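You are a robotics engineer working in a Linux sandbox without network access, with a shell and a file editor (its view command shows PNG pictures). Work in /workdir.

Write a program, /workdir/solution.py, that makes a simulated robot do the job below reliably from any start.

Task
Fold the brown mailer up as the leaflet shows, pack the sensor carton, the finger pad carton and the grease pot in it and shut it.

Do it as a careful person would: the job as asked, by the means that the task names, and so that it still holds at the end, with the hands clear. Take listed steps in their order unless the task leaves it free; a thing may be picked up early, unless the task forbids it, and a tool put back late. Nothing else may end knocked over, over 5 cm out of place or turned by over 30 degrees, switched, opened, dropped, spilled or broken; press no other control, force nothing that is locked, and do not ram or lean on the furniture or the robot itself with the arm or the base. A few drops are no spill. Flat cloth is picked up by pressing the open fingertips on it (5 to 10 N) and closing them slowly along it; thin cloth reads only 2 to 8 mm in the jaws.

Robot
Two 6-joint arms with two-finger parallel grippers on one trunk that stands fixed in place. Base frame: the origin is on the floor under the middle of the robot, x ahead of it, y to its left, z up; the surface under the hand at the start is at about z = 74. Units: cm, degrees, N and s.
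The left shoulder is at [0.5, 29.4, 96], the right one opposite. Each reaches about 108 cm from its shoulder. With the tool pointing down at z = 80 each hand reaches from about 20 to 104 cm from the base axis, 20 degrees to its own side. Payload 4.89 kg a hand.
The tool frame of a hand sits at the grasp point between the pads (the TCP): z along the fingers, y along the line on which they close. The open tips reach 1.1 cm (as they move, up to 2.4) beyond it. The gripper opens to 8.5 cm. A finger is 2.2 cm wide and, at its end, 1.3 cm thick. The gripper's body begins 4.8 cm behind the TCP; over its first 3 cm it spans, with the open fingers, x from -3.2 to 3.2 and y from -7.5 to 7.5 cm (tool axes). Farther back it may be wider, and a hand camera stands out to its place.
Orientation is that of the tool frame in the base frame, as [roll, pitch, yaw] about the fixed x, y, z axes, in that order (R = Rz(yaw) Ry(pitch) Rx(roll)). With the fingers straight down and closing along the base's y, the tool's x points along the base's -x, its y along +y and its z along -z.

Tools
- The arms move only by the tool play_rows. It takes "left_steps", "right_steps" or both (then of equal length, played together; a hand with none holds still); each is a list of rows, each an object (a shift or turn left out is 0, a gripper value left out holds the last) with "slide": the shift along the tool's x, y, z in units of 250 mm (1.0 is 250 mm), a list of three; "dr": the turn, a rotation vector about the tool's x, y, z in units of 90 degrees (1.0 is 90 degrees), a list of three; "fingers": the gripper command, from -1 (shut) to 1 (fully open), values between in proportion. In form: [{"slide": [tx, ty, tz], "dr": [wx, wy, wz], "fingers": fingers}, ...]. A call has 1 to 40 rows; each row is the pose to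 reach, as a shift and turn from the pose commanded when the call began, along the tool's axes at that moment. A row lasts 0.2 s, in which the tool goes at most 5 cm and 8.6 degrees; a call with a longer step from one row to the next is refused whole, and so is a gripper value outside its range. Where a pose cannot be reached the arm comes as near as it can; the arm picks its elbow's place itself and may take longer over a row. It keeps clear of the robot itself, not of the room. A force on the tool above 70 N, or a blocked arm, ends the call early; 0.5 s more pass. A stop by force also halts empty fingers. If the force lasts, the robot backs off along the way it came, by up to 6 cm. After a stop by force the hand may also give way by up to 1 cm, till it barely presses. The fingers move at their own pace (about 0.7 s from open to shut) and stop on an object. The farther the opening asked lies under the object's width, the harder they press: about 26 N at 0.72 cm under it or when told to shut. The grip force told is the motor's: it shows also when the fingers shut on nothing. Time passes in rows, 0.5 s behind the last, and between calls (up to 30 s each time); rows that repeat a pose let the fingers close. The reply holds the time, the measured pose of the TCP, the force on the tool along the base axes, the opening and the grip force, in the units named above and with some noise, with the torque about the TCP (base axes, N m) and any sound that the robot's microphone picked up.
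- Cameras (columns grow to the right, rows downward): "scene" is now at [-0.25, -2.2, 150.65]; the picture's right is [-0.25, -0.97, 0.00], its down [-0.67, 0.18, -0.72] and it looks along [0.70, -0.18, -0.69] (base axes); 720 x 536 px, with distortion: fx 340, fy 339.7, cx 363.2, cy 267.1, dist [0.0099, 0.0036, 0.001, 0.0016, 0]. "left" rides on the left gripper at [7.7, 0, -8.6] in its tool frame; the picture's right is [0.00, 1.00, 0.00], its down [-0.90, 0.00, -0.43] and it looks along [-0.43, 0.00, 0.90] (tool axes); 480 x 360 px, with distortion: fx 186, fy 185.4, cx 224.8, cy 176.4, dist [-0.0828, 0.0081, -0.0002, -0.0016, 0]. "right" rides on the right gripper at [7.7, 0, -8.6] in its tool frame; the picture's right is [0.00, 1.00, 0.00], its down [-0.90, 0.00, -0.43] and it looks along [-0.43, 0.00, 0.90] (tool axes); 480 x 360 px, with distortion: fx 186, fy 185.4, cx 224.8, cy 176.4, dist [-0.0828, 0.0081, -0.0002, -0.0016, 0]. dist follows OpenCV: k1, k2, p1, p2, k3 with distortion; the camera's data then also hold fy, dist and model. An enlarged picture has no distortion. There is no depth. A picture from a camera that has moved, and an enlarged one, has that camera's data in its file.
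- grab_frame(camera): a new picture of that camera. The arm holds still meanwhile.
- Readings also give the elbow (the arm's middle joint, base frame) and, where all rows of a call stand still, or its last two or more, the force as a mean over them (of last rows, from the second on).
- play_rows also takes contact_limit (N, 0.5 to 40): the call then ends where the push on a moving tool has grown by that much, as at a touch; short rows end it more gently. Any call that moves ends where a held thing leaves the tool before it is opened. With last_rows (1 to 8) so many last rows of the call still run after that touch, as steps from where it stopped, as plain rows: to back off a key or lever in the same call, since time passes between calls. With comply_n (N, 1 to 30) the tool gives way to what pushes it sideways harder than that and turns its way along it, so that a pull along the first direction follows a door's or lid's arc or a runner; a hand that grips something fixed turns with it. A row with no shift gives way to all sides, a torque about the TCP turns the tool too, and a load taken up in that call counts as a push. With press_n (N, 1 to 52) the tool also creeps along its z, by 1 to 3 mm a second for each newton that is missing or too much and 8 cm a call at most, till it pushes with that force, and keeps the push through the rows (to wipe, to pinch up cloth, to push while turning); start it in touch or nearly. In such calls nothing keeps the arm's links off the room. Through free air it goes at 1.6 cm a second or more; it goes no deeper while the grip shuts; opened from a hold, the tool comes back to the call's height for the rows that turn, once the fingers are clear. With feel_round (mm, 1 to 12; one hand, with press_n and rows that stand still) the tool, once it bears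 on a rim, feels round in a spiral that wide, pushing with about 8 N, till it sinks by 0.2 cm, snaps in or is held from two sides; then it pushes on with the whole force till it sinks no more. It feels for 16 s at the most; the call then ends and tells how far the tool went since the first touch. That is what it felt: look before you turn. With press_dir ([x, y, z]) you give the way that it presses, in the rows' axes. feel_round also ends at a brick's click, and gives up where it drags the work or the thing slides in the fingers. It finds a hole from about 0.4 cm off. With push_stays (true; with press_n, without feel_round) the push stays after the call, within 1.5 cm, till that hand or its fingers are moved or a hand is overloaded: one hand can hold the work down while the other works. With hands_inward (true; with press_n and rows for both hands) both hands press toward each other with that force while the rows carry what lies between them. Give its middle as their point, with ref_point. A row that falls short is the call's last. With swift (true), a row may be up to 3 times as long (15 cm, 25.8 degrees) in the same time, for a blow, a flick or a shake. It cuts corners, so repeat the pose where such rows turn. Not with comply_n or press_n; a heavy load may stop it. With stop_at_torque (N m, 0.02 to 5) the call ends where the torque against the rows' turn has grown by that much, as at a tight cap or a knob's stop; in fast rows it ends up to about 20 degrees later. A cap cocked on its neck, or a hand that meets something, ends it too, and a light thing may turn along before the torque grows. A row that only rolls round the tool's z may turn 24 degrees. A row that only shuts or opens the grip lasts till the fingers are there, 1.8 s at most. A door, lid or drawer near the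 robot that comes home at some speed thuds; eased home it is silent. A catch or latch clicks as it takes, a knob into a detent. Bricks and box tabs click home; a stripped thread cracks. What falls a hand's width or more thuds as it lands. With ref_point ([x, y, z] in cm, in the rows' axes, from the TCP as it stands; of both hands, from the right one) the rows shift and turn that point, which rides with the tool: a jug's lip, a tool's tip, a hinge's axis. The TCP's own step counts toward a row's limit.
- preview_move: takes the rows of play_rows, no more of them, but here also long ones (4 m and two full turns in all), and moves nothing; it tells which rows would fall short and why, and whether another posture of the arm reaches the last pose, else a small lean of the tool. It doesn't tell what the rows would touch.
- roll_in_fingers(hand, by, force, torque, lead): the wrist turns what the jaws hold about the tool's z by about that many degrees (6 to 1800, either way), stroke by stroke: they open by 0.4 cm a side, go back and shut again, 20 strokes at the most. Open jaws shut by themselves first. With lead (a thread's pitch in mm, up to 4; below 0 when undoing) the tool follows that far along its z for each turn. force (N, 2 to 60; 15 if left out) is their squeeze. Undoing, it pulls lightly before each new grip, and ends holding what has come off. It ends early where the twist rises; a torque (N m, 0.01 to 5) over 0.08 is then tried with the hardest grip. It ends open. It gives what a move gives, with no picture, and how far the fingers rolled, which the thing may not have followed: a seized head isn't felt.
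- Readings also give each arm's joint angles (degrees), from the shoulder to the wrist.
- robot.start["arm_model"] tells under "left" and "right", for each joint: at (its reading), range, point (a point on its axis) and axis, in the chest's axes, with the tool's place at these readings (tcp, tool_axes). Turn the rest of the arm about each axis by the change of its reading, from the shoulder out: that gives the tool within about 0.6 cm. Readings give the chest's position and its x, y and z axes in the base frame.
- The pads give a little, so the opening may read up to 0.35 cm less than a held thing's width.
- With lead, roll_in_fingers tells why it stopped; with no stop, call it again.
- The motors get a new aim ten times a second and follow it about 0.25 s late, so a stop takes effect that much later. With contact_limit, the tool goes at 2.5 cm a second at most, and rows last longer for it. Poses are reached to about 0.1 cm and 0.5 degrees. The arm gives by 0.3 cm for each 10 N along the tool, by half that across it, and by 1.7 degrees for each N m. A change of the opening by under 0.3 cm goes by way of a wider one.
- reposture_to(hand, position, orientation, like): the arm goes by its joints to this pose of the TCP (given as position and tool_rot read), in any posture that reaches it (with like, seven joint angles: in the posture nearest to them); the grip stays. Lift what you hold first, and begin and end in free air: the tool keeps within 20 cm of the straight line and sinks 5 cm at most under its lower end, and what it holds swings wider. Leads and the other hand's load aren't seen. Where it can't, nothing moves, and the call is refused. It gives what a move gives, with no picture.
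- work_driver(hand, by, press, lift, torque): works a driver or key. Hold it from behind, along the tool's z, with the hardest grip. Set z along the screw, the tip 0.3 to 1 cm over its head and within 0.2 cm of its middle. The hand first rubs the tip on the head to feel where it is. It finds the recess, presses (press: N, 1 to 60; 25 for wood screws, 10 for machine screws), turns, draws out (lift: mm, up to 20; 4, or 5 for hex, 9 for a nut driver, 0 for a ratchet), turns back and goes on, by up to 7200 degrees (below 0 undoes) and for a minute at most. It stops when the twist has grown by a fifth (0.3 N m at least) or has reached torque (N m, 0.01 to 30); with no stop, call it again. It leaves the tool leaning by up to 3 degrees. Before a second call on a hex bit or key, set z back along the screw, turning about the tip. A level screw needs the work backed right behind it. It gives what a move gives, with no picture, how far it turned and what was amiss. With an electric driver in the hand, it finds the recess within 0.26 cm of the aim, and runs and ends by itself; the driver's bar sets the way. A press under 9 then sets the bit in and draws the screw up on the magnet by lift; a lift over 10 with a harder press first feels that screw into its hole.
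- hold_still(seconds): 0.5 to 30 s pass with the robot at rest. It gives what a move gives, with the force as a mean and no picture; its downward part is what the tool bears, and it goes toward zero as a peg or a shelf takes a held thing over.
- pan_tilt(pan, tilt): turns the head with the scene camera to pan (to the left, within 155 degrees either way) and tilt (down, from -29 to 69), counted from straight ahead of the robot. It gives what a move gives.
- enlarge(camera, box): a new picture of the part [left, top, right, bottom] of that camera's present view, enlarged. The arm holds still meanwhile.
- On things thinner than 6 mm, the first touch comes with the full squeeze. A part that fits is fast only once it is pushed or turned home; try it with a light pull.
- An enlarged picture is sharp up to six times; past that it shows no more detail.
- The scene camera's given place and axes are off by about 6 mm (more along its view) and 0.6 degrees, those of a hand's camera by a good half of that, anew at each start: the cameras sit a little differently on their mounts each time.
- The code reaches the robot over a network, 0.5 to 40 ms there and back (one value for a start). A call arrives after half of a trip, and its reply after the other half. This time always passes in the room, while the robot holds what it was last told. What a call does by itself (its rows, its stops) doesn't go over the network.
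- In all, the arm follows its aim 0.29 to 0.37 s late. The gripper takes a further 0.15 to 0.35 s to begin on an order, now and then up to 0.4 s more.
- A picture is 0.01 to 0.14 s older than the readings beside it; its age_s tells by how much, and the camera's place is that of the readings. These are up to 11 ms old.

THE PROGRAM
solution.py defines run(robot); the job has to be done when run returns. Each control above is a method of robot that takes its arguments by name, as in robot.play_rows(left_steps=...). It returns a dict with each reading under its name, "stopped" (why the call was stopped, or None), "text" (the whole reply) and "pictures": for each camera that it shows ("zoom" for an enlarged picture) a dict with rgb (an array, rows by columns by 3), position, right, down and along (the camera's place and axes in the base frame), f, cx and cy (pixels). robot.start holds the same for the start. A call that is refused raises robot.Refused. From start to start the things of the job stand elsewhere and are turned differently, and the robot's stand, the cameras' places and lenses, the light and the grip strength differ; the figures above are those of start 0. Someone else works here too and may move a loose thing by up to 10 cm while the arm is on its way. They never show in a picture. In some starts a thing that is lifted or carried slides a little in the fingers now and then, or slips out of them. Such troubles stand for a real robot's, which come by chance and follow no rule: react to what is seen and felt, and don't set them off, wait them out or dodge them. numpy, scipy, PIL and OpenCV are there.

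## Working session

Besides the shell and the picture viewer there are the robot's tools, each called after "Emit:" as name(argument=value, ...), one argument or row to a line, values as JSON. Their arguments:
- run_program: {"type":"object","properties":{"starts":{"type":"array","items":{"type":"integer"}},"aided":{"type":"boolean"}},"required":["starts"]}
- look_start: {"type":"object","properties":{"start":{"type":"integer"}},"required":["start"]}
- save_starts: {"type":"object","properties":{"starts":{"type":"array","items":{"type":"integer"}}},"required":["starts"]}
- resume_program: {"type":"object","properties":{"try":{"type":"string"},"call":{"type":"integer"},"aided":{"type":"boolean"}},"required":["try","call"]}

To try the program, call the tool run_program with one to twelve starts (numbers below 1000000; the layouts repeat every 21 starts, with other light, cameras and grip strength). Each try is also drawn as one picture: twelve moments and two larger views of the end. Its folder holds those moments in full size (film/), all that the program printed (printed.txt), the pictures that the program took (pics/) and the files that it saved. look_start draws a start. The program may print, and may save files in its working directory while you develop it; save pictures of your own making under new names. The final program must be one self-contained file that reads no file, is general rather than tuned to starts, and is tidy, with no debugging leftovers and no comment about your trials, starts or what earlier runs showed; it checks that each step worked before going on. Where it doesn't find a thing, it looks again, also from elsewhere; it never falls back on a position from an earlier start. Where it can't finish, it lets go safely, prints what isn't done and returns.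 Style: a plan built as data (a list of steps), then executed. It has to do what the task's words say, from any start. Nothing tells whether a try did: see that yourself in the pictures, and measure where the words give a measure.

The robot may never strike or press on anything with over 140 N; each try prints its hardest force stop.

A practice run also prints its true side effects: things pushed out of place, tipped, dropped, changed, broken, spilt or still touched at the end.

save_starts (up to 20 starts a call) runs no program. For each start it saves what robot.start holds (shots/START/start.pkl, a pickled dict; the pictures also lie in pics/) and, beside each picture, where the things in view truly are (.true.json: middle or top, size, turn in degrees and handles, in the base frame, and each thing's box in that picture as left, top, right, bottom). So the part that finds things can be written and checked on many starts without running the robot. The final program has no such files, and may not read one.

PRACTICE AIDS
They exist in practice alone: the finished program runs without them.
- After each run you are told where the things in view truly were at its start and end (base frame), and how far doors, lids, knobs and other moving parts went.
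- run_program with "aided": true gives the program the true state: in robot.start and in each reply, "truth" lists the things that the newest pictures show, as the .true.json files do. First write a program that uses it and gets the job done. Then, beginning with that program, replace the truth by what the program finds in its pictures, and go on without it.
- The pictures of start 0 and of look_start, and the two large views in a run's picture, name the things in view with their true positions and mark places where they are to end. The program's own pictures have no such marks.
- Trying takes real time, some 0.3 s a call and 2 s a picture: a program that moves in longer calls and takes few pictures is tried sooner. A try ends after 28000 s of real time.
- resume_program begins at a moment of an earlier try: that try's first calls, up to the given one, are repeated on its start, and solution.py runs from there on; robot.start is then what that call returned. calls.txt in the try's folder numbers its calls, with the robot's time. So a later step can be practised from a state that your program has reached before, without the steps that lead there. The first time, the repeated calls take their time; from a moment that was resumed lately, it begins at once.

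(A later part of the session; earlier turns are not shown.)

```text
truly, at the start (base frame, cm): brown mailer middle [67.8, -19.6, 74.1], turned 39.0 degrees; sensor carton middle [88.9, 19.5, 75.1], turned 142.0 degrees; brown mailer inside top [67.6, -19.3, 74.2], turned 39.0 degrees; finger pad carton middle [101.7, 0.3, 75.0], turned -11.0 degrees; grease pot middle [49.0, -34.5, 75.2], turned -168.0 degrees; brown mailer left front ear middle [64.1, -32.4, 74.1], turned to -0.0 degrees (shut 90.0, open 0.0); brown mailer right lid wing middle [65.9, -1.2, 74.1], turned to 0.0 degrees (shut 90.0, open 0.0); brown mailer tuck flap middle [53.6, -2.1, 74.1], turned to -0.0 degrees (shut 90.0, open 0.0); brown mailer left wall top middle [56.6, -28.8, 74.1], turned to -0.0 degrees (shut 90.0, open 0.0); brown mailer left inner wall middle [54.5, -30.6, 74.1], turned to -0.0 degrees (shut 90.0, open 0.0); brown mailer left outer wall middle [58.8, -27.0, 74.1], turned to -0.0 degrees (shut 90.0, open 0.0); brown mailer lid middle [58.2, -7.8, 74.1], turned to -0.0 degrees (shut 90.0, open 0.0); brown mailer front wall middle [72.7, -25.5, 74.1], turned to 0.0 degrees (shut 90.0, open 0.0); brown mailer right back ear middle [71.6, -6.8, 74.1], turned to 0.0 degrees (shut 90.0, open 0.0); brown mailer left back ear middle [54.5, -20.8, 74.1], turned to 0.0 degrees (shut 90.0, open 0.0); brown mailer back wall middle [63.0, -13.6, 74.1], turned to -0.0 degrees (shut 90.0, open 0.0)
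truly, at the end (base frame, cm): brown mailer middle [62.6, -18.8, 74.1], turned -101.0 degrees; brown mailer right wall top middle [60.8, -27.5, 79.3], turned to 91.9 degrees (shut 90.0, open 0.0); brown mailer right outer wall middle [60.8, -27.8, 76.7], turned to 89.5 degrees (shut 90.0, open 0.0); brown mailer right lid wing middle [60.9, -26.9, 77.2], turned to 88.8 degrees (shut 90.0, open 0.0); brown mailer right inner wall middle [60.9, -27.3, 76.8], turned to 87.3 degrees (shut 90.0, open 0.0); shallow arm cover middle [70.0, 62.9, 76.3], turned -135.0 degrees; brown mailer lid middle [62.5, -18.8, 79.1], turned to 90.8 degrees (shut 90.0, open 0.0); brown mailer front wall middle [57.5, -17.8, 76.7], turned to 89.0 degrees (shut 90.0, open 0.0); brown mailer tuck flap middle [57.7, -17.9, 76.6], turned to 88.8 degrees (shut 90.0, open 0.0)
truly, parts that move: brown mailer left front ear turns from 90 (shut) to 0 (open) degrees: -0 at the start, -59.6 to 156.5 on the way, 89.4 at the end; brown mailer right lid wing turns from 90 (shut) to 0 (open) degrees: 0 at the start, 0 to 144.4 on the way, 88.8 at the end; brown mailer tuck flap turns from 90 (shut) to 0 (open) degrees: -0 at the start, -2.9 to 139.7 on the way, 88.8 at the end; brown mailer left wall top turns from 90 (shut) to 0 (open) degrees: -0 at the start, -0 to 113.8 on the way, 90.6 at the end; brown mailer left inner wall turns from 90 (shut) to 0 (open) degrees: -0 at the start, -49.5 to 91 on the way, 88.6 at the end; brown mailer left outer wall turns from 90 (shut) to 0 (open) degrees: -0 at the start, -0.3 to 90 on the way, 89.5 at the end; brown mailer lid turns from 90 (shut) to 0 (open) degrees: -0 at the start, -74.2 to 90.9 on the way, 90.8 at the end; brown mailer front wall turns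 from 90 (shut) to 0 (open) degrees: 0 at the start, 0 to 157.6 on the way, 89 at the end
The mailer is folded, packed and shut.

start 428: the program ran to its end; ended at 1178 s after 487 calls; force stops 0; side effects: none; picture: runs/065_start428/film.png
truly, at the start (base frame, cm): brown mailer middle [72.0, -1.6, 74.1], turned -114.0 degrees; sensor carton middle [91.4, -0.9, 75.3], turned 163.0 degrees; brown mailer inside top [72.4, -1.7, 74.2], turned -114.0 degrees; finger pad carton middle [97.3, 21.5, 75.0], turned -97.0 degrees; grease pot middle [44.4, -16.5, 75.2], turned -29.0 degrees; brown mailer left front ear middle [69.7, 11.6, 74.1], turned to -0.0 degrees (shut 90.0, open 0.0); brown mailer left inner wall middle [79.2, 14.2, 74.1], turned to -0.0 degrees (shut 90.0, open 0.0); brown mailer left wall top middle [78.0, 11.7, 74.1], turned to -0.0 degrees (shut 90.0, open 0.0); brown mailer right inner wall middle [64.9, -17.3, 74.1], turned to -0.0 degrees (shut 90.0, open 0.0); brown mailer left outer wall middle [76.9, 9.1, 74.1], turned to 0.0 degrees (shut 90.0, open 0.0); brown mailer right wall top middle [66.0, -14.8, 74.1], turned to -0.0 degrees (shut 90.0, open 0.0); brown mailer right front ear middle [60.6, -8.5, 74.1], turned to -0.0 degrees (shut 90.0, open 0.0); brown mailer right outer wall middle [67.2, -12.2, 74.1], turned to -0.0 degrees (shut 90.0, open 0.0); brown mailer front wall middle [65.0, 1.6, 74.1], turned to -0.0 degrees (shut 90.0, open 0.0); brown mailer right back ear middle [74.3, -14.7, 74.1], turned to 0.0 degrees (shut 90.0, open 0.0); brown mailer left back ear middle [83.5, 5.4, 74.1], turned to 0.0 degrees (shut 90.0, open 0.0)
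truly, at the end (base frame, cm): brown mailer middle [61.2, -12.4, 74.1], turned -106.0 degrees; shallow arm cover middle [66.5, 66.5, 76.3], turned -135.0 degrees; brown mailer right wall top middle [58.7, -20.9, 79.3], turned to 91.6 degrees (shut 90.0, open 0.0); brown mailer right outer wall middle [58.7, -21.1, 76.7], turned to 89.5 degrees (shut 90.0, open 0.0); brown mailer right front ear middle [55.8, -20.1, 76.6], turned to 89.4 degrees (shut 90.0, open 0.0); masking tape middle [74.5, -62.7, 75.2], turned -135.0 degrees; brown mailer right lid wing middle [58.8, -20.3, 77.2], turned to 89.0 degrees (shut 90.0, open 0.0); brown mailer right inner wall middle [58.8, -20.6, 76.8], turned to 87.6 degrees (shut 90.0, open 0.0)
truly, parts that move: brown mailer left front ear turns from 90 (shut) to 0 (open) degrees: -0 at the start, -60.2 to 159.8 on the way, 89.4 at the end; brown mailer left inner wall turns from 90 (shut) to 0 (open) degrees: -0 at the start, -38.4 to 100.1 on the way, 85.9 at the end; brown mailer left wall top turns from 90 (shut) to 0 (open) degrees: -0 at the start, -0 to 99.8 on the way, 93.3 at the end; brown mailer right inner wall turns from 90 (shut) to 0 (open) degrees: -0 at the start, -33 to 96.7 on the way, 87.6 at the end; brown mailer left outer wall turns from 90 (shut) to 0 (open) degrees: 0 at the start, -0.3 to 89.9 on the way, 89.5 at the end; brown mailer right wall top turns from 90 (shut) to 0 (open) degrees: -0 at the start, -0 to 101.3 on the way, 91.6 at the end; brown mailer right front ear turns from 90 (shut) to 0 (open) degrees: -0 at the start, -60.2 to 156.6 on the way, 89.4 at the end; brown mailer right outer wall turns from 90 (shut) to 0 (open) degrees: -0 at the start, -0.3 to 89.9 on the way, 89.5 at the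 end
Trying to shut the lid: the lid has caught on something.
The mailer is folded, packed and shut.

start 429: the program ran to its end; ended at 1113 s after 458 calls; force stops 0; side effects: none; picture: runs/065_start429/film.png
truly, at the start (base frame, cm): brown mailer middle [73.3, -17.4, 74.1], turned 21.0 degrees; sensor carton middle [86.5, 16.4, 75.1], turned 131.0 degrees; brown mailer inside top [73.2, -17.0, 74.2], turned 21.0 degrees; finger pad carton middle [94.0, 11.0, 75.0], turned -41.0 degrees; grease pot middle [58.9, -35.7, 75.2], turned 52.0 degrees; brown mailer tuck flap middle [65.1, 3.6, 74.1], turned to -0.0 degrees (shut 90.0, open 0.0); brown mailer left front ear middle [65.8, -28.4, 74.1], turned to -0.0 degrees (shut 90.0, open 0.0); brown mailer left inner wall middle [57.2, -23.7, 74.1], turned to -0.0 degrees (shut 90.0, open 0.0); brown mailer left wall top middle [59.8, -22.7, 74.1], turned to -0.0 degrees (shut 90.0, open 0.0); brown mailer left outer wall middle [62.4, -21.6, 74.1], turned to -0.0 degrees (shut 90.0, open 0.0); brown mailer left lid wing middle [58.2, -6.7, 74.1], turned to 0.0 degrees (shut 90.0, open 0.0); brown mailer lid middle [67.7, -3.1, 74.1], turned to -0.0 degrees (shut 90.0, open 0.0); brown mailer left back ear middle [60.3, -14.4, 74.1], turned to 0.0 degrees (shut 90.0, open 0.0); brown mailer front wall middle [76.1, -24.5, 74.1], turned to 0.0 degrees (shut 90.0, open 0.0); brown mailer right lid wing middle [77.2, 0.7, 74.1], turned to 0.0 degrees (shut 90.0, open 0.0); brown mailer back wall middle [70.5, -10.2, 74.1], turned to -0.0 degrees (shut 90.0, open 0.0)
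truly, at the end (base frame, cm): brown mailer middle [62.5, -16.6, 74.1], turned -101.0 degrees; brown mailer right wall top middle [60.8, -25.3, 79.3], turned to 88.7 degrees (shut 90.0, open 0.0); shallow arm cover middle [70.0, 62.9, 76.3], turned -135.0 degrees; brown mailer right outer wall middle [60.8, -25.5, 76.7], turned to 89.5 degrees (shut 90.0, open 0.0); brown mailer right lid wing middle [60.8, -24.7, 77.2], turned to 88.8 degrees (shut 90.0, open 0.0); brown mailer right inner wall middle [60.9, -25.0, 76.8], turned to 90.5 degrees (shut 90.0, open 0.0); brown mailer lid middle [62.4, -16.6, 79.1], turned to 90.7 degrees (shut 90.0, open 0.0)
truly, parts that move: brown mailer tuck flap turns from 90 (shut) to 0 (open) degrees: -0 at the start, -3 to 139.9 on the way, 88.8 at the end; brown mailer left front ear turns from 90 (shut) to 0 (open) degrees: -0 at the start, -63.8 to 160.8 on the way, 89.4 at the end; brown mailer left inner wall turns from 90 (shut) to 0 (open) degrees: -0 at the start, -74.2 to 105.4 on the way, 89.3 at the end; brown mailer left wall top turns from 90 (shut) to 0 (open) degrees: -0 at the start, -0 to 131.1 on the way, 89.9 at the end; brown mailer left outer wall turns from 90 (shut) to 0 (open) degrees: -0 at the start, -0.3 to 90 on the way, 89.5 at the end; brown mailer left lid wing turns from 90 (shut) to 0 (open) degrees: 0 at the start, 0 to 148.5 on the way, 88.8 at the end; brown mailer lid turns from 90 (shut) to 0 (open) degrees: -0 at the start, -70.2 to 90.9 on the way, 90.7 at the end; brown mailer left back ear turns from 90 (shut) to 0 (open) degrees: 0 at the start, -68.5 to 151 on the way, 89.5 at the end
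The mailer is folded, packed and shut.

start 430: the program ran to its end; ended at 1155 s after 485 calls; force stops 0; side effects: none; picture: runs/065_start430/film.png
truly, at the start (base frame, cm): brown mailer middle [66.2, -15.5, 74.1], turned -122.0 degrees; sensor carton middle [94.8, -1.0, 75.1], turned -81.0 degrees; brown mailer inside top [66.5, -15.7, 74.2], turned -122.0 degrees; finger pad carton middle [87.6, 19.1, 75.0], turned 163.0 degrees; grease pot middle [69.8, -39.6, 75.2], turned -21.0 degrees; brown mailer right inner wall middle [57.0, -30.2, 74.1], turned to -0.0 degrees (shut 90.0, open 0.0); brown mailer right wall top middle [58.5, -27.8, 74.1], turned to -0.0 degrees (shut 90.0, open 0.0); brown mailer right back ear middle [66.7, -28.9, 74.1], turned to 0.0 degrees (shut 90.0, open 0.0); brown mailer right outer wall middle [60.0, -25.4, 74.1], turned to -0.0 degrees (shut 90.0, open 0.0); brown mailer right lid wing middle [73.9, -32.3, 74.1], turned to 0.0 degrees (shut 90.0, open 0.0); brown mailer left front ear middle [65.6, -2.2, 74.1], turned to -0.0 degrees (shut 90.0, open 0.0); brown mailer right front ear middle [53.9, -20.9, 74.1], turned to -0.0 degrees (shut 90.0, open 0.0); brown mailer left inner wall middle [75.3, -0.8, 74.1], turned to -0.0 degrees (shut 90.0, open 0.0); brown mailer left wall top middle [73.9, -3.2, 74.1], turned to -0.0 degrees (shut 90.0, open 0.0); brown mailer back wall middle [72.7, -19.6, 74.1], turned to -0.0 degrees (shut 90.0, open 0.0); brown mailer left outer wall middle [72.4, -5.6, 74.1], turned to -0.0 degrees (shut 90.0, open 0.0)
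truly, at the end (base frame, cm): brown mailer middle [59.0, -20.7, 74.1], turned -100.0 degrees; brown mailer right wall top middle [57.5, -29.5, 79.3], turned to 92.3 degrees (shut 90.0, open 0.0); shallow arm cover middle [66.5, 59.4, 76.3], turned -135.0 degrees; brown mailer right outer wall middle [57.5, -29.7, 76.7], turned to 89.5 degrees (shut 90.0, open 0.0); brown mailer right lid wing middle [57.5, -28.8, 77.2], turned to 92.5 degrees (shut 90.0, open 0.0); brown mailer right inner wall middle [57.6, -29.2, 76.8], turned to 86.9 degrees (shut 90.0, open 0.0); brown mailer lid middle [59.0, -20.7, 79.1], turned to 90.7 degrees (shut 90.0, open 0.0); brown mailer front wall middle [53.9, -19.8, 76.7], turned to 87.3 degrees (shut 90.0, open 0.0); brown mailer tuck flap middle [54.1, -19.9, 76.6], turned to 88.8 degrees (shut 90.0, open 0.0); brown mailer back wall middle [64.0, -21.6, 76.7], turned to 91.5 degrees (shut 90.0, open 0.0); masking tape middle [74.5, -69.8, 75.2], turned -135.0 degrees
truly, parts that move: brown mailer right inner wall turns from 90 (shut) to 0 (open) degrees: -0 at the start, -66.5 to 88.8 on the way, 86.9 at the end; brown mailer right wall top turns from 90 (shut) to 0 (open) degrees: -0 at the start, -0 to 123.5 on the way, 92.3 at the end; brown mailer right back ear turns from 90 (shut) to 0 (open) degrees: 0 at the start, -33 to 147.9 on the way, 89.5 at the end; brown mailer right outer wall turns from 90 (shut) to 0 (open) degrees: -0 at the start, -0.2 to 89.7 on the way, 89.5 at the end; brown mailer right lid wing turns from 90 (shut) to 0 (open) degrees: 0 at the start, 0 to 155.9 on the way, 92.5 at the end; brown mailer left front ear turns from 90 (shut) to 0 (open) degrees: -0 at the start, -50.3 to 164.4 on the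 way, 89.4 at the end; brown mailer right front ear turns from 90 (shut) to 0 (open) degrees: -0 at the start, -50.3 to 161.7 on the way, 89.4 at the end; brown mailer left inner wall turns from 90 (shut) to 0 (open) degrees: -0 at the start, -32.4 to 114.1 on the way, 90.8 at the end
The finger pad carton has slipped from the fingers.
The mailer is folded, packed and shut.

start 431: the program ran to its end; ended at 1110 s after 454 calls; force stops 1, the hardest at 70 N; side effects: none; picture: runs/065_start431/film.png
truly, at the start (base frame, cm): brown mailer middle [60.6, 52.3, 74.1], turned 95.0 degrees; sensor carton middle [54.8, 79.3, 75.1], turned 178.0 degrees; brown mailer inside top [60.2, 52.2, 74.2], turned 95.0 degrees; finger pad carton middle [44.1, 76.5, 75.0], turned -173.0 degrees; grease pot middle [56.7, 16.7, 75.2], turned 169.0 degrees; brown mailer tuck flap middle [38.2, 50.5, 74.1], turned to -0.0 degrees (shut 90.0, open 0.0); brown mailer lid middle [45.4, 51.0, 74.1], turned to -0.0 degrees (shut 90.0, open 0.0); brown mailer left lid wing middle [46.1, 40.9, 74.1], turned to 0.0 degrees (shut 90.0, open 0.0); brown mailer right lid wing middle [44.4, 61.2, 74.1], turned to 0.0 degrees (shut 90.0, open 0.0); brown mailer back wall middle [53.0, 51.6, 74.1], turned to -0.0 degrees (shut 90.0, open 0.0); brown mailer left back ear middle [54.0, 40.6, 74.1], turned to 0.0 degrees (shut 90.0, open 0.0); brown mailer right back ear middle [52.3, 62.7, 74.1], turned to 0.0 degrees (shut 90.0, open 0.0); brown mailer left outer wall middle [61.6, 40.6, 74.1], turned to -0.0 degrees (shut 90.0, open 0.0); brown mailer left wall top middle [61.8, 37.8, 74.1], turned to -0.0 degrees (shut 90.0, open 0.0); brown mailer right outer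 wall middle [59.7, 63.9, 74.1], turned to -0.0 degrees (shut 90.0, open 0.0); brown mailer left inner wall middle [62.0, 35.0, 74.1], turned to -0.0 degrees (shut 90.0, open 0.0)
truly, at the end (base frame, cm): brown mailer middle [45.0, 27.3, 74.1], turned -76.0 degrees; sensor carton middle [46.6, 22.3, 75.3], turned 104.0 degrees; grease pot middle [45.3, 27.5, 75.4], turned -149.0 degrees; brown mailer left wall top middle [42.8, 35.9, 79.3], turned to 88.7 degrees (shut 90.0, open 0.0); brown mailer left lid wing middle [42.9, 35.3, 77.2], turned to 90.8 degrees (shut 90.0, open 0.0); brown mailer left outer wall middle [42.8, 36.1, 76.7], turned to 89.5 degrees (shut 90.0, open 0.0); brown mailer left inner wall middle [42.9, 35.6, 76.8], turned to 90.5 degrees (shut 90.0, open 0.0); brown mailer left front ear middle [40.0, 35.2, 76.6], turned to 89.4 degrees (shut 90.0, open 0.0); brown mailer lid middle [45.0, 27.3, 79.1], turned to 90.7 degrees (shut 90.0, open 0.0); brown mailer back wall middle [49.9, 28.6, 76.7], turned to 91.5 degrees (shut 90.0, open 0.0); brown mailer tuck flap middle [40.2, 26.1, 76.6], turned to 88.8 degrees (shut 90.0, open 0.0); brown mailer front wall middle [40.0, 26.1, 76.7], turned to 89.0 degrees (shut 90.0, open 0.0); brown mailer right wall top middle [47.2, 18.7, 79.3], turned to 91.8 degrees (shut 90.0, open 0.0); brown mailer right lid wing middle [46.9, 19.3, 77.2], turned to 88.8 degrees (shut 90.0, open 0.0); brown mailer right inner wall middle [47.1, 19.0, 76.8], turned to 87.4 degrees (shut 90.0, open 0.0); brown mailer right outer wall middle [47.2, 18.5, 76.7], turned to 89.5 degrees (shut 90.0, open 0.0)
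truly, parts that move: brown mailer tuck flap turns from 90 (shut) to 0 (open) degrees: -0 at the start, -3.1 to 139.3 on the way, 88.8 at the end; brown mailer lid turns from 90 (shut) to 0 (open) degrees: -0 at the start, -73 to 90.9 on the way, 90.7 at the end; brown mailer left lid wing turns from 90 (shut) to 0 (open) degrees: 0 at the start, 0 to 153.2 on the way, 90.8 at the end; brown mailer right lid wing turns from 90 (shut) to 0 (open) degrees: 0 at the start, 0 to 148.8 on the way, 88.8 at the end; brown mailer back wall turns from 90 (shut) to 0 (open) degrees: -0 at the start, -0 to 161.2 on the way, 91.5 at the end; brown mailer left back ear turns from 90 (shut) to 0 (open) degrees: 0 at the start, -40.5 to 152.7 on the way, 89.5 at the end; brown mailer right back ear turns from 90 (shut) to 0 (open) degrees: 0 at the start, -72.3 to 152.2 on the way, 89.5 at the end; brown mailer left outer wall turns from 90 (shut) to 0 (open) degrees: -0 at the start, -0.2 to 89.7 on the way, 89.5 at the end
The mailer is folded, packed and shut.

start 432: the program ran to its end; ended at 1108 s after 472 calls; force stops 0; side effects: none; picture: runs/065_start432/film.png
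truly, at the start (base frame, cm): brown mailer middle [64.6, 37.9, 74.1], turned -114.0 degrees; sensor carton middle [54.9, 72.5, 75.1], turned 137.0 degrees; brown mailer inside top [65.0, 37.7, 74.2], turned -114.0 degrees; finger pad carton middle [81.7, 70.7, 75.0], turned -57.0 degrees; grease pot middle [69.2, 6.8, 75.2], turned -130.0 degrees; brown mailer left front ear middle [62.3, 51.1, 74.1], turned to -0.0 degrees (shut 90.0, open 0.0); brown mailer front wall middle [57.6, 41.1, 74.1], turned to 0.0 degrees (shut 90.0, open 0.0); brown mailer right inner wall middle [57.5, 22.1, 74.1], turned to -0.0 degrees (shut 90.0, open 0.0); brown mailer left outer wall middle [69.4, 48.5, 74.1], turned to -0.0 degrees (shut 90.0, open 0.0); brown mailer right wall top middle [58.6, 24.7, 74.1], turned to -0.0 degrees (shut 90.0, open 0.0); brown mailer left wall top middle [70.6, 51.1, 74.1], turned to -0.0 degrees (shut 90.0, open 0.0); brown mailer right front ear middle [53.2, 30.9, 74.1], turned to -0.0 degrees (shut 90.0, open 0.0); brown mailer left inner wall middle [71.7, 53.6, 74.1], turned to -0.0 degrees (shut 90.0, open 0.0); brown mailer right outer wall middle [59.8, 27.2, 74.1], turned to -0.0 degrees (shut 90.0, open 0.0); brown mailer right back ear middle [66.9, 24.7, 74.1], turned to 0.0 degrees (shut 90.0, open 0.0); brown mailer right lid wing middle [74.5, 22.3, 74.1], turned to 0.0 degrees (shut 90.0, open 0.0)
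truly, at the end (base frame, cm): brown mailer middle [61.4, 24.2, 74.1], turned -76.0 degrees; brown mailer left wall top middle [59.2, 32.8, 79.3], turned to 89.4 degrees (shut 90.0, open 0.0); brown mailer left outer wall middle [59.1, 33.0, 76.7], turned to 89.5 degrees (shut 90.0, open 0.0); brown mailer left lid wing middle [59.2, 32.2, 77.2], turned to 88.8 degrees (shut 90.0, open 0.0); brown mailer left inner wall middle [59.2, 32.5, 76.8], turned to 89.8 degrees (shut 90.0, open 0.0); brown mailer lid middle [61.3, 24.2, 79.1], turned to 90.7 degrees (shut 90.0, open 0.0); brown mailer front wall middle [56.4, 22.9, 76.7], turned to 89.0 degrees (shut 90.0, open 0.0); brown mailer tuck flap middle [56.6, 23.0, 76.6], turned to 88.8 degrees (shut 90.0, open 0.0); brown mailer back wall middle [66.2, 25.5, 76.7], turned to 91.5 degrees (shut 90.0, open 0.0)
truly, parts that move: brown mailer left front ear turns from 90 (shut) to 0 (open) degrees: -0 at the start, -50 to 159.2 on the way, 89.4 at the end; brown mailer front wall turns from 90 (shut) to 0 (open) degrees: 0 at the start, 0 to 155 on the way, 89 at the end; brown mailer right inner wall turns from 90 (shut) to 0 (open) degrees: -0 at the start, -30.7 to 103.4 on the way, 83.9 at the end; brown mailer left outer wall turns from 90 (shut) to 0 (open) degrees: -0 at the start, -0.3 to 90.2 on the way, 89.5 at the end; brown mailer right wall top turns from 90 (shut) to 0 (open) degrees: -0 at the start, -0 to 97.2 on the way, 95.2 at the end; brown mailer left wall top turns from 90 (shut) to 0 (open) degrees: -0 at the start, -0 to 106 on the way, 89.4 at the end; brown mailer right front ear turns from 90 (shut) to 0 (open) degrees: -0 at the start, -50 to 160.6 on the way, 89.4 at the end; brown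 mailer left inner wall turns from 90 (shut) to 0 (open) degrees: -0 at the start, -47.1 to 105.7 on the way, 89.8 at the end
The mailer is folded, packed and shut.

start 433: the program ran to its end; ended at 1134 s after 453 calls; force stops 0; side effects: none; picture: runs/065_start433/film.png
truly, at the start (base frame, cm): brown mailer middle [77.7, -16.5, 74.1], turned 70.0 degrees; sensor carton middle [84.3, 7.9, 75.1], turned -88.0 degrees; brown mailer inside top [77.4, -16.4, 74.2], turned 70.0 degrees; finger pad carton middle [96.0, 10.7, 75.0], turned 144.0 degrees; grease pot middle [51.8, -25.1, 75.2], turned -15.0 degrees; brown mailer left inner wall middle [71.9, -32.8, 74.1], turned to -0.0 degrees (shut 90.0, open 0.0); brown mailer left wall top middle [72.8, -30.2, 74.1], turned to -0.0 degrees (shut 90.0, open 0.0); brown mailer left back ear middle [66.9, -24.3, 74.1], turned to 0.0 degrees (shut 90.0, open 0.0); brown mailer left outer wall middle [73.8, -27.5, 74.1], turned to -0.0 degrees (shut 90.0, open 0.0); brown mailer left lid wing middle [59.8, -20.8, 74.1], turned to 0.0 degrees (shut 90.0, open 0.0); brown mailer left front ear middle [81.1, -29.4, 74.1], turned to -0.0 degrees (shut 90.0, open 0.0); brown mailer back wall middle [70.5, -13.9, 74.1], turned to -0.0 degrees (shut 90.0, open 0.0); brown mailer right lid wing middle [66.7, -1.7, 74.1], turned to 0.0 degrees (shut 90.0, open 0.0); brown mailer lid middle [63.3, -11.3, 74.1], turned to -0.0 degrees (shut 90.0, open 0.0); brown mailer tuck flap middle [56.5, -8.8, 74.1], turned to -0.0 degrees (shut 90.0, open 0.0); brown mailer front wall middle [84.9, -19.1, 74.1], turned to 0.0 degrees (shut 90.0, open 0.0)
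truly, at the end (base frame, cm): brown mailer middle [61.9, -19.0, 74.1], turned -105.0 degrees; brown mailer right wall top middle [59.6, -27.5, 79.3], turned to 93.5 degrees (shut 90.0, open 0.0); brown mailer right outer wall middle [59.6, -27.8, 76.7], turned to 89.5 degrees (shut 90.0, open 0.0); brown mailer right lid wing middle [59.7, -26.9, 77.2], turned to 89.2 degrees (shut 90.0, open 0.0); brown mailer right inner wall middle [59.7, -27.3, 76.7], turned to 85.6 degrees (shut 90.0, open 0.0); shallow arm cover middle [70.0, 62.9, 76.3], turned -135.0 degrees; brown mailer lid middle [61.8, -19.0, 79.1], turned to 90.7 degrees (shut 90.0, open 0.0); brown mailer front wall middle [56.9, -17.7, 76.7], turned to 88.5 degrees (shut 90.0, open 0.0); brown mailer tuck flap middle [57.1, -17.7, 76.6], turned to 88.9 degrees (shut 90.0, open 0.0)
truly, parts that move: brown mailer left inner wall turns from 90 (shut) to 0 (open) degrees: -0 at the start, -48.8 to 90.9 on the way, 88.6 at the end; brown mailer left wall top turns from 90 (shut) to 0 (open) degrees: -0 at the start, -0 to 109.7 on the way, 90.6 at the end; brown mailer left back ear turns from 90 (shut) to 0 (open) degrees: 0 at the start, -73.5 to 149.1 on the way, 89.5 at the end; brown mailer left outer wall turns from 90 (shut) to 0 (open) degrees: -0 at the start, -0.2 to 89.9 on the way, 89.5 at the end; brown mailer left lid wing turns from 90 (shut) to 0 (open) degrees: 0 at the start, 0 to 149.8 on the way, 88.9 at the end; brown mailer left front ear turns from 90 (shut) to 0 (open) degrees: -0 at the start, -55 to 160.8 on the way, 89.4 at the end; brown mailer back wall turns from 90 (shut) to 0 (open) degrees: -0 at the start, -0 to 161.7 on the way, 91.5 at the end; brown mailer right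 lid wing turns from 90 (shut) to 0 (open) degrees: 0 at the start, 0 to 150.4 on the way, 89.2 at the end
The mailer is folded, packed and shut.

start 434: the program ran to its end; ended at 1158 s after 471 calls; force stops 0; side effects: none; picture: runs/065_start434/film.png
truly, at the start (base frame, cm): brown mailer middle [50.6, 44.7, 74.1], turned -107.0 degrees; sensor carton middle [64.1, 62.1, 75.1], turned 71.0 degrees; brown mailer inside top [50.9, 44.6, 74.2], turned -107.0 degrees; finger pad carton middle [40.8, 73.7, 75.0], turned 44.0 degrees; grease pot middle [60.9, 19.1, 75.2], turned 0.0 degrees; brown mailer left inner wall middle [55.6, 61.3, 74.1], turned to -0.0 degrees (shut 90.0, open 0.0); brown mailer left wall top middle [54.8, 58.6, 74.1], turned to -0.0 degrees (shut 90.0, open 0.0); brown mailer left outer wall middle [54.0, 55.9, 74.1], turned to 0.0 degrees (shut 90.0, open 0.0); brown mailer left front ear middle [46.6, 57.5, 74.1], turned to -0.0 degrees (shut 90.0, open 0.0); brown mailer left back ear middle [61.0, 53.1, 74.1], turned to 0.0 degrees (shut 90.0, open 0.0); brown mailer front wall middle [43.2, 47.0, 74.1], turned to 0.0 degrees (shut 90.0, open 0.0); brown mailer back wall middle [57.9, 42.5, 74.1], turned to 0.0 degrees (shut 90.0, open 0.0); brown mailer left lid wing middle [68.3, 49.9, 74.1], turned to 0.0 degrees (shut 90.0, open 0.0); brown mailer lid middle [65.2, 40.2, 74.1], turned to 0.0 degrees (shut 90.0, open 0.0); brown mailer right front ear middle [40.1, 36.4, 74.1], turned to -0.0 degrees (shut 90.0, open 0.0); brown mailer right outer wall middle [47.1, 33.5, 74.1], turned to -0.0 degrees (shut 90.0, open 0.0)
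truly, at the end (base frame, cm): brown mailer middle [46.5, 30.1, 74.1], turned -73.0 degrees; brown mailer left wall top middle [43.9, 38.5, 79.3], turned to 88.1 degrees (shut 90.0, open 0.0); brown mailer left lid wing middle [44.0, 37.9, 77.2], turned to 91.0 degrees (shut 90.0, open 0.0); brown mailer left outer wall middle [43.8, 38.8, 76.7], turned to 89.5 degrees (shut 90.0, open 0.0); brown mailer left inner wall middle [44.0, 38.3, 76.8], turned to 91.1 degrees (shut 90.0, open 0.0); brown mailer lid middle [46.5, 30.1, 79.1], turned to 90.7 degrees (shut 90.0, open 0.0); brown mailer back wall middle [51.3, 31.6, 76.7], turned to 91.5 degrees (shut 90.0, open 0.0); brown mailer tuck flap middle [41.8, 28.6, 76.6], turned to 88.8 degrees (shut 90.0, open 0.0); brown mailer front wall middle [41.6, 28.5, 76.7], turned to 89.0 degrees (shut 90.0, open 0.0); brown mailer right wall top middle [49.1, 21.6, 79.3], turned to 89.1 degrees (shut 90.0, open 0.0); brown mailer right lid wing middle [48.9, 22.1, 77.2], turned to 88.8 degrees (shut 90.0, open 0.0); brown mailer right inner wall middle [49.1, 21.9, 76.8], turned to 90.1 degrees (shut 90.0, open 0.0); brown mailer right outer wall middle [49.2, 21.4, 76.7], turned to 89.5 degrees (shut 90.0, open 0.0); brown mailer right front ear middle [46.3, 20.7, 76.6], turned to 89.4 degrees (shut 90.0, open 0.0); mailer leaflet middle [84.5, 36.3, 87.3], turned -99.0 degrees
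truly, parts that move: brown mailer left inner wall turns from 90 (shut) to 0 (open) degrees: -0 at the start, -30 to 102.9 on the way, 91.1 at the end; brown mailer left wall top turns from 90 (shut) to 0 (open) degrees: -0 at the start, -0 to 95.8 on the way, 88.1 at the end; brown mailer left outer wall turns from 90 (shut) to 0 (open) degrees: 0 at the start, -0.3 to 89.7 on the way, 89.5 at the end; brown mailer left front ear turns from 90 (shut) to 0 (open) degrees: -0 at the start, -49.9 to 156.5 on the way, 89.4 at the end; brown mailer left back ear turns from 90 (shut) to 0 (open) degrees: 0 at the start, -41.6 to 152.4 on the way, 89.5 at the end; brown mailer front wall turns from 90 (shut) to 0 (open) degrees: 0 at the start, 0 to 155 on the way, 89 at the end; brown mailer back wall turns from 90 (shut) to 0 (open) degrees: 0 at the start, 0 to 161.9 on the way, 91.5 at the end; brown mailer left lid wing turns from 90 (shut) to 0 (open) degrees: 0 at the start, 0 to 153.5 on the way, 91 at the end
The mailer is folded, packed and shut.

start 435: the program ran to its end; ended at 1173 s after 476 calls; force stops 0; side effects: none; picture: runs/065_start435/film.png
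truly, at the start (base frame, cm): brown mailer middle [82.4, -3.2, 74.1], turned 74.0 degrees; sensor carton middle [99.5, 22.4, 75.1], turned 119.0 degrees; brown mailer inside top [82.0, -3.1, 74.2], turned 74.0 degrees; finger pad carton middle [106.9, 17.7, 75.0], turned 13.0 degrees; grease pot middle [58.2, -19.6, 75.2], turned -6.0 degrees; brown mailer right lid wing middle [70.3, 10.8, 74.1], turned to 0.0 degrees (shut 90.0, open 0.0); brown mailer left lid wing middle [64.7, -8.7, 74.1], turned to 0.0 degrees (shut 90.0, open 0.0); brown mailer left back ear middle [72.1, -11.8, 74.1], turned to 0.0 degrees (shut 90.0, open 0.0); brown mailer right back ear middle [78.2, 9.5, 74.1], turned to 0.0 degrees (shut 90.0, open 0.0); brown mailer tuck flap middle [60.7, 3.0, 74.1], turned to -0.0 degrees (shut 90.0, open 0.0); brown mailer left inner wall middle [77.6, -19.8, 74.1], turned to -0.0 degrees (shut 90.0, open 0.0); brown mailer left wall top middle [78.4, -17.2, 74.1], turned to -0.0 degrees (shut 90.0, open 0.0); brown mailer lid middle [67.7, 1.0, 74.1], turned to -0.0 degrees (shut 90.0, open 0.0); brown mailer left outer wall middle [79.2, -14.5, 74.1], turned to -0.0 degrees (shut 90.0, open 0.0); brown mailer right inner wall middle [87.1, 13.4, 74.1], turned to 0.0 degrees (shut 90.0, open 0.0); brown mailer right wall top middle [86.4, 10.8, 74.1], turned to 0.0 degrees (shut 90.0, open 0.0)
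truly, at the end (base frame, cm): brown mailer middle [62.2, -18.6, 74.1], turned -102.0 degrees; brown mailer right wall top middle [60.3, -27.3, 79.3], turned to 89.0 degrees (shut 90.0, open 0.0); brown mailer right outer wall middle [60.2, -27.5, 76.7], turned to 89.5 degrees (shut 90.0, open 0.0); brown mailer right lid wing middle [60.4, -26.7, 77.2], turned to 88.8 degrees (shut 90.0, open 0.0); brown mailer right inner wall middle [60.3, -27.0, 76.8], turned to 90.2 degrees (shut 90.0, open 0.0); brown mailer lid middle [62.2, -18.6, 79.1], turned to 91.8 degrees (shut 90.0, open 0.0); brown mailer front wall middle [57.2, -17.5, 76.7], turned to 89.9 degrees (shut 90.0, open 0.0); brown mailer tuck flap middle [57.4, -17.6, 76.6], turned to 87.7 degrees (shut 90.0, open 0.0)
truly, parts that move: brown mailer right lid wing turns from 90 (shut) to 0 (open) degrees: 0 at the start, 0 to 149.7 on the way, 88.8 at the end; brown mailer left lid wing turns from 90 (shut) to 0 (open) degrees: 0 at the start, 0 to 145.3 on the way, 88.8 at the end; brown mailer left back ear turns from 90 (shut) to 0 (open) degrees: 0 at the start, -74.4 to 152.1 on the way, 89.4 at the end; brown mailer right back ear turns from 90 (shut) to 0 (open) degrees: 0 at the start, -41.7 to 153.6 on the way, 89.4 at the end; brown mailer tuck flap turns from 90 (shut) to 0 (open) degrees: -0 at the start, -2.5 to 138.6 on the way, 87.7 at the end; brown mailer left inner wall turns from 90 (shut) to 0 (open) degrees: -0 at the start, -36.5 to 103.6 on the way, 90.2 at the end; brown mailer left wall top turns from 90 (shut) to 0 (open) degrees: -0 at the start, -0 to 102.4 on the way, 89 at the end; brown mailer lid turns from 90 (shut) to 0 (open) degrees: -0 at the start, -74.1 to 92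 on the way, 91.8 at the end
The mailer is folded, packed and shut.
```

```bash
cd /workdir && ./build final && wc -l solution.py && awk 'length>120' solution.py | wc -l && python3 -m pyflakes solution.py 2>&1 | head; grep -n -i "debug\|truth\|open(\|pickle\|save\|TODO" solution.py | head -20
```

```text
2038 lines
2038 solution.py
0
python3.13: No module named pyflakes
```

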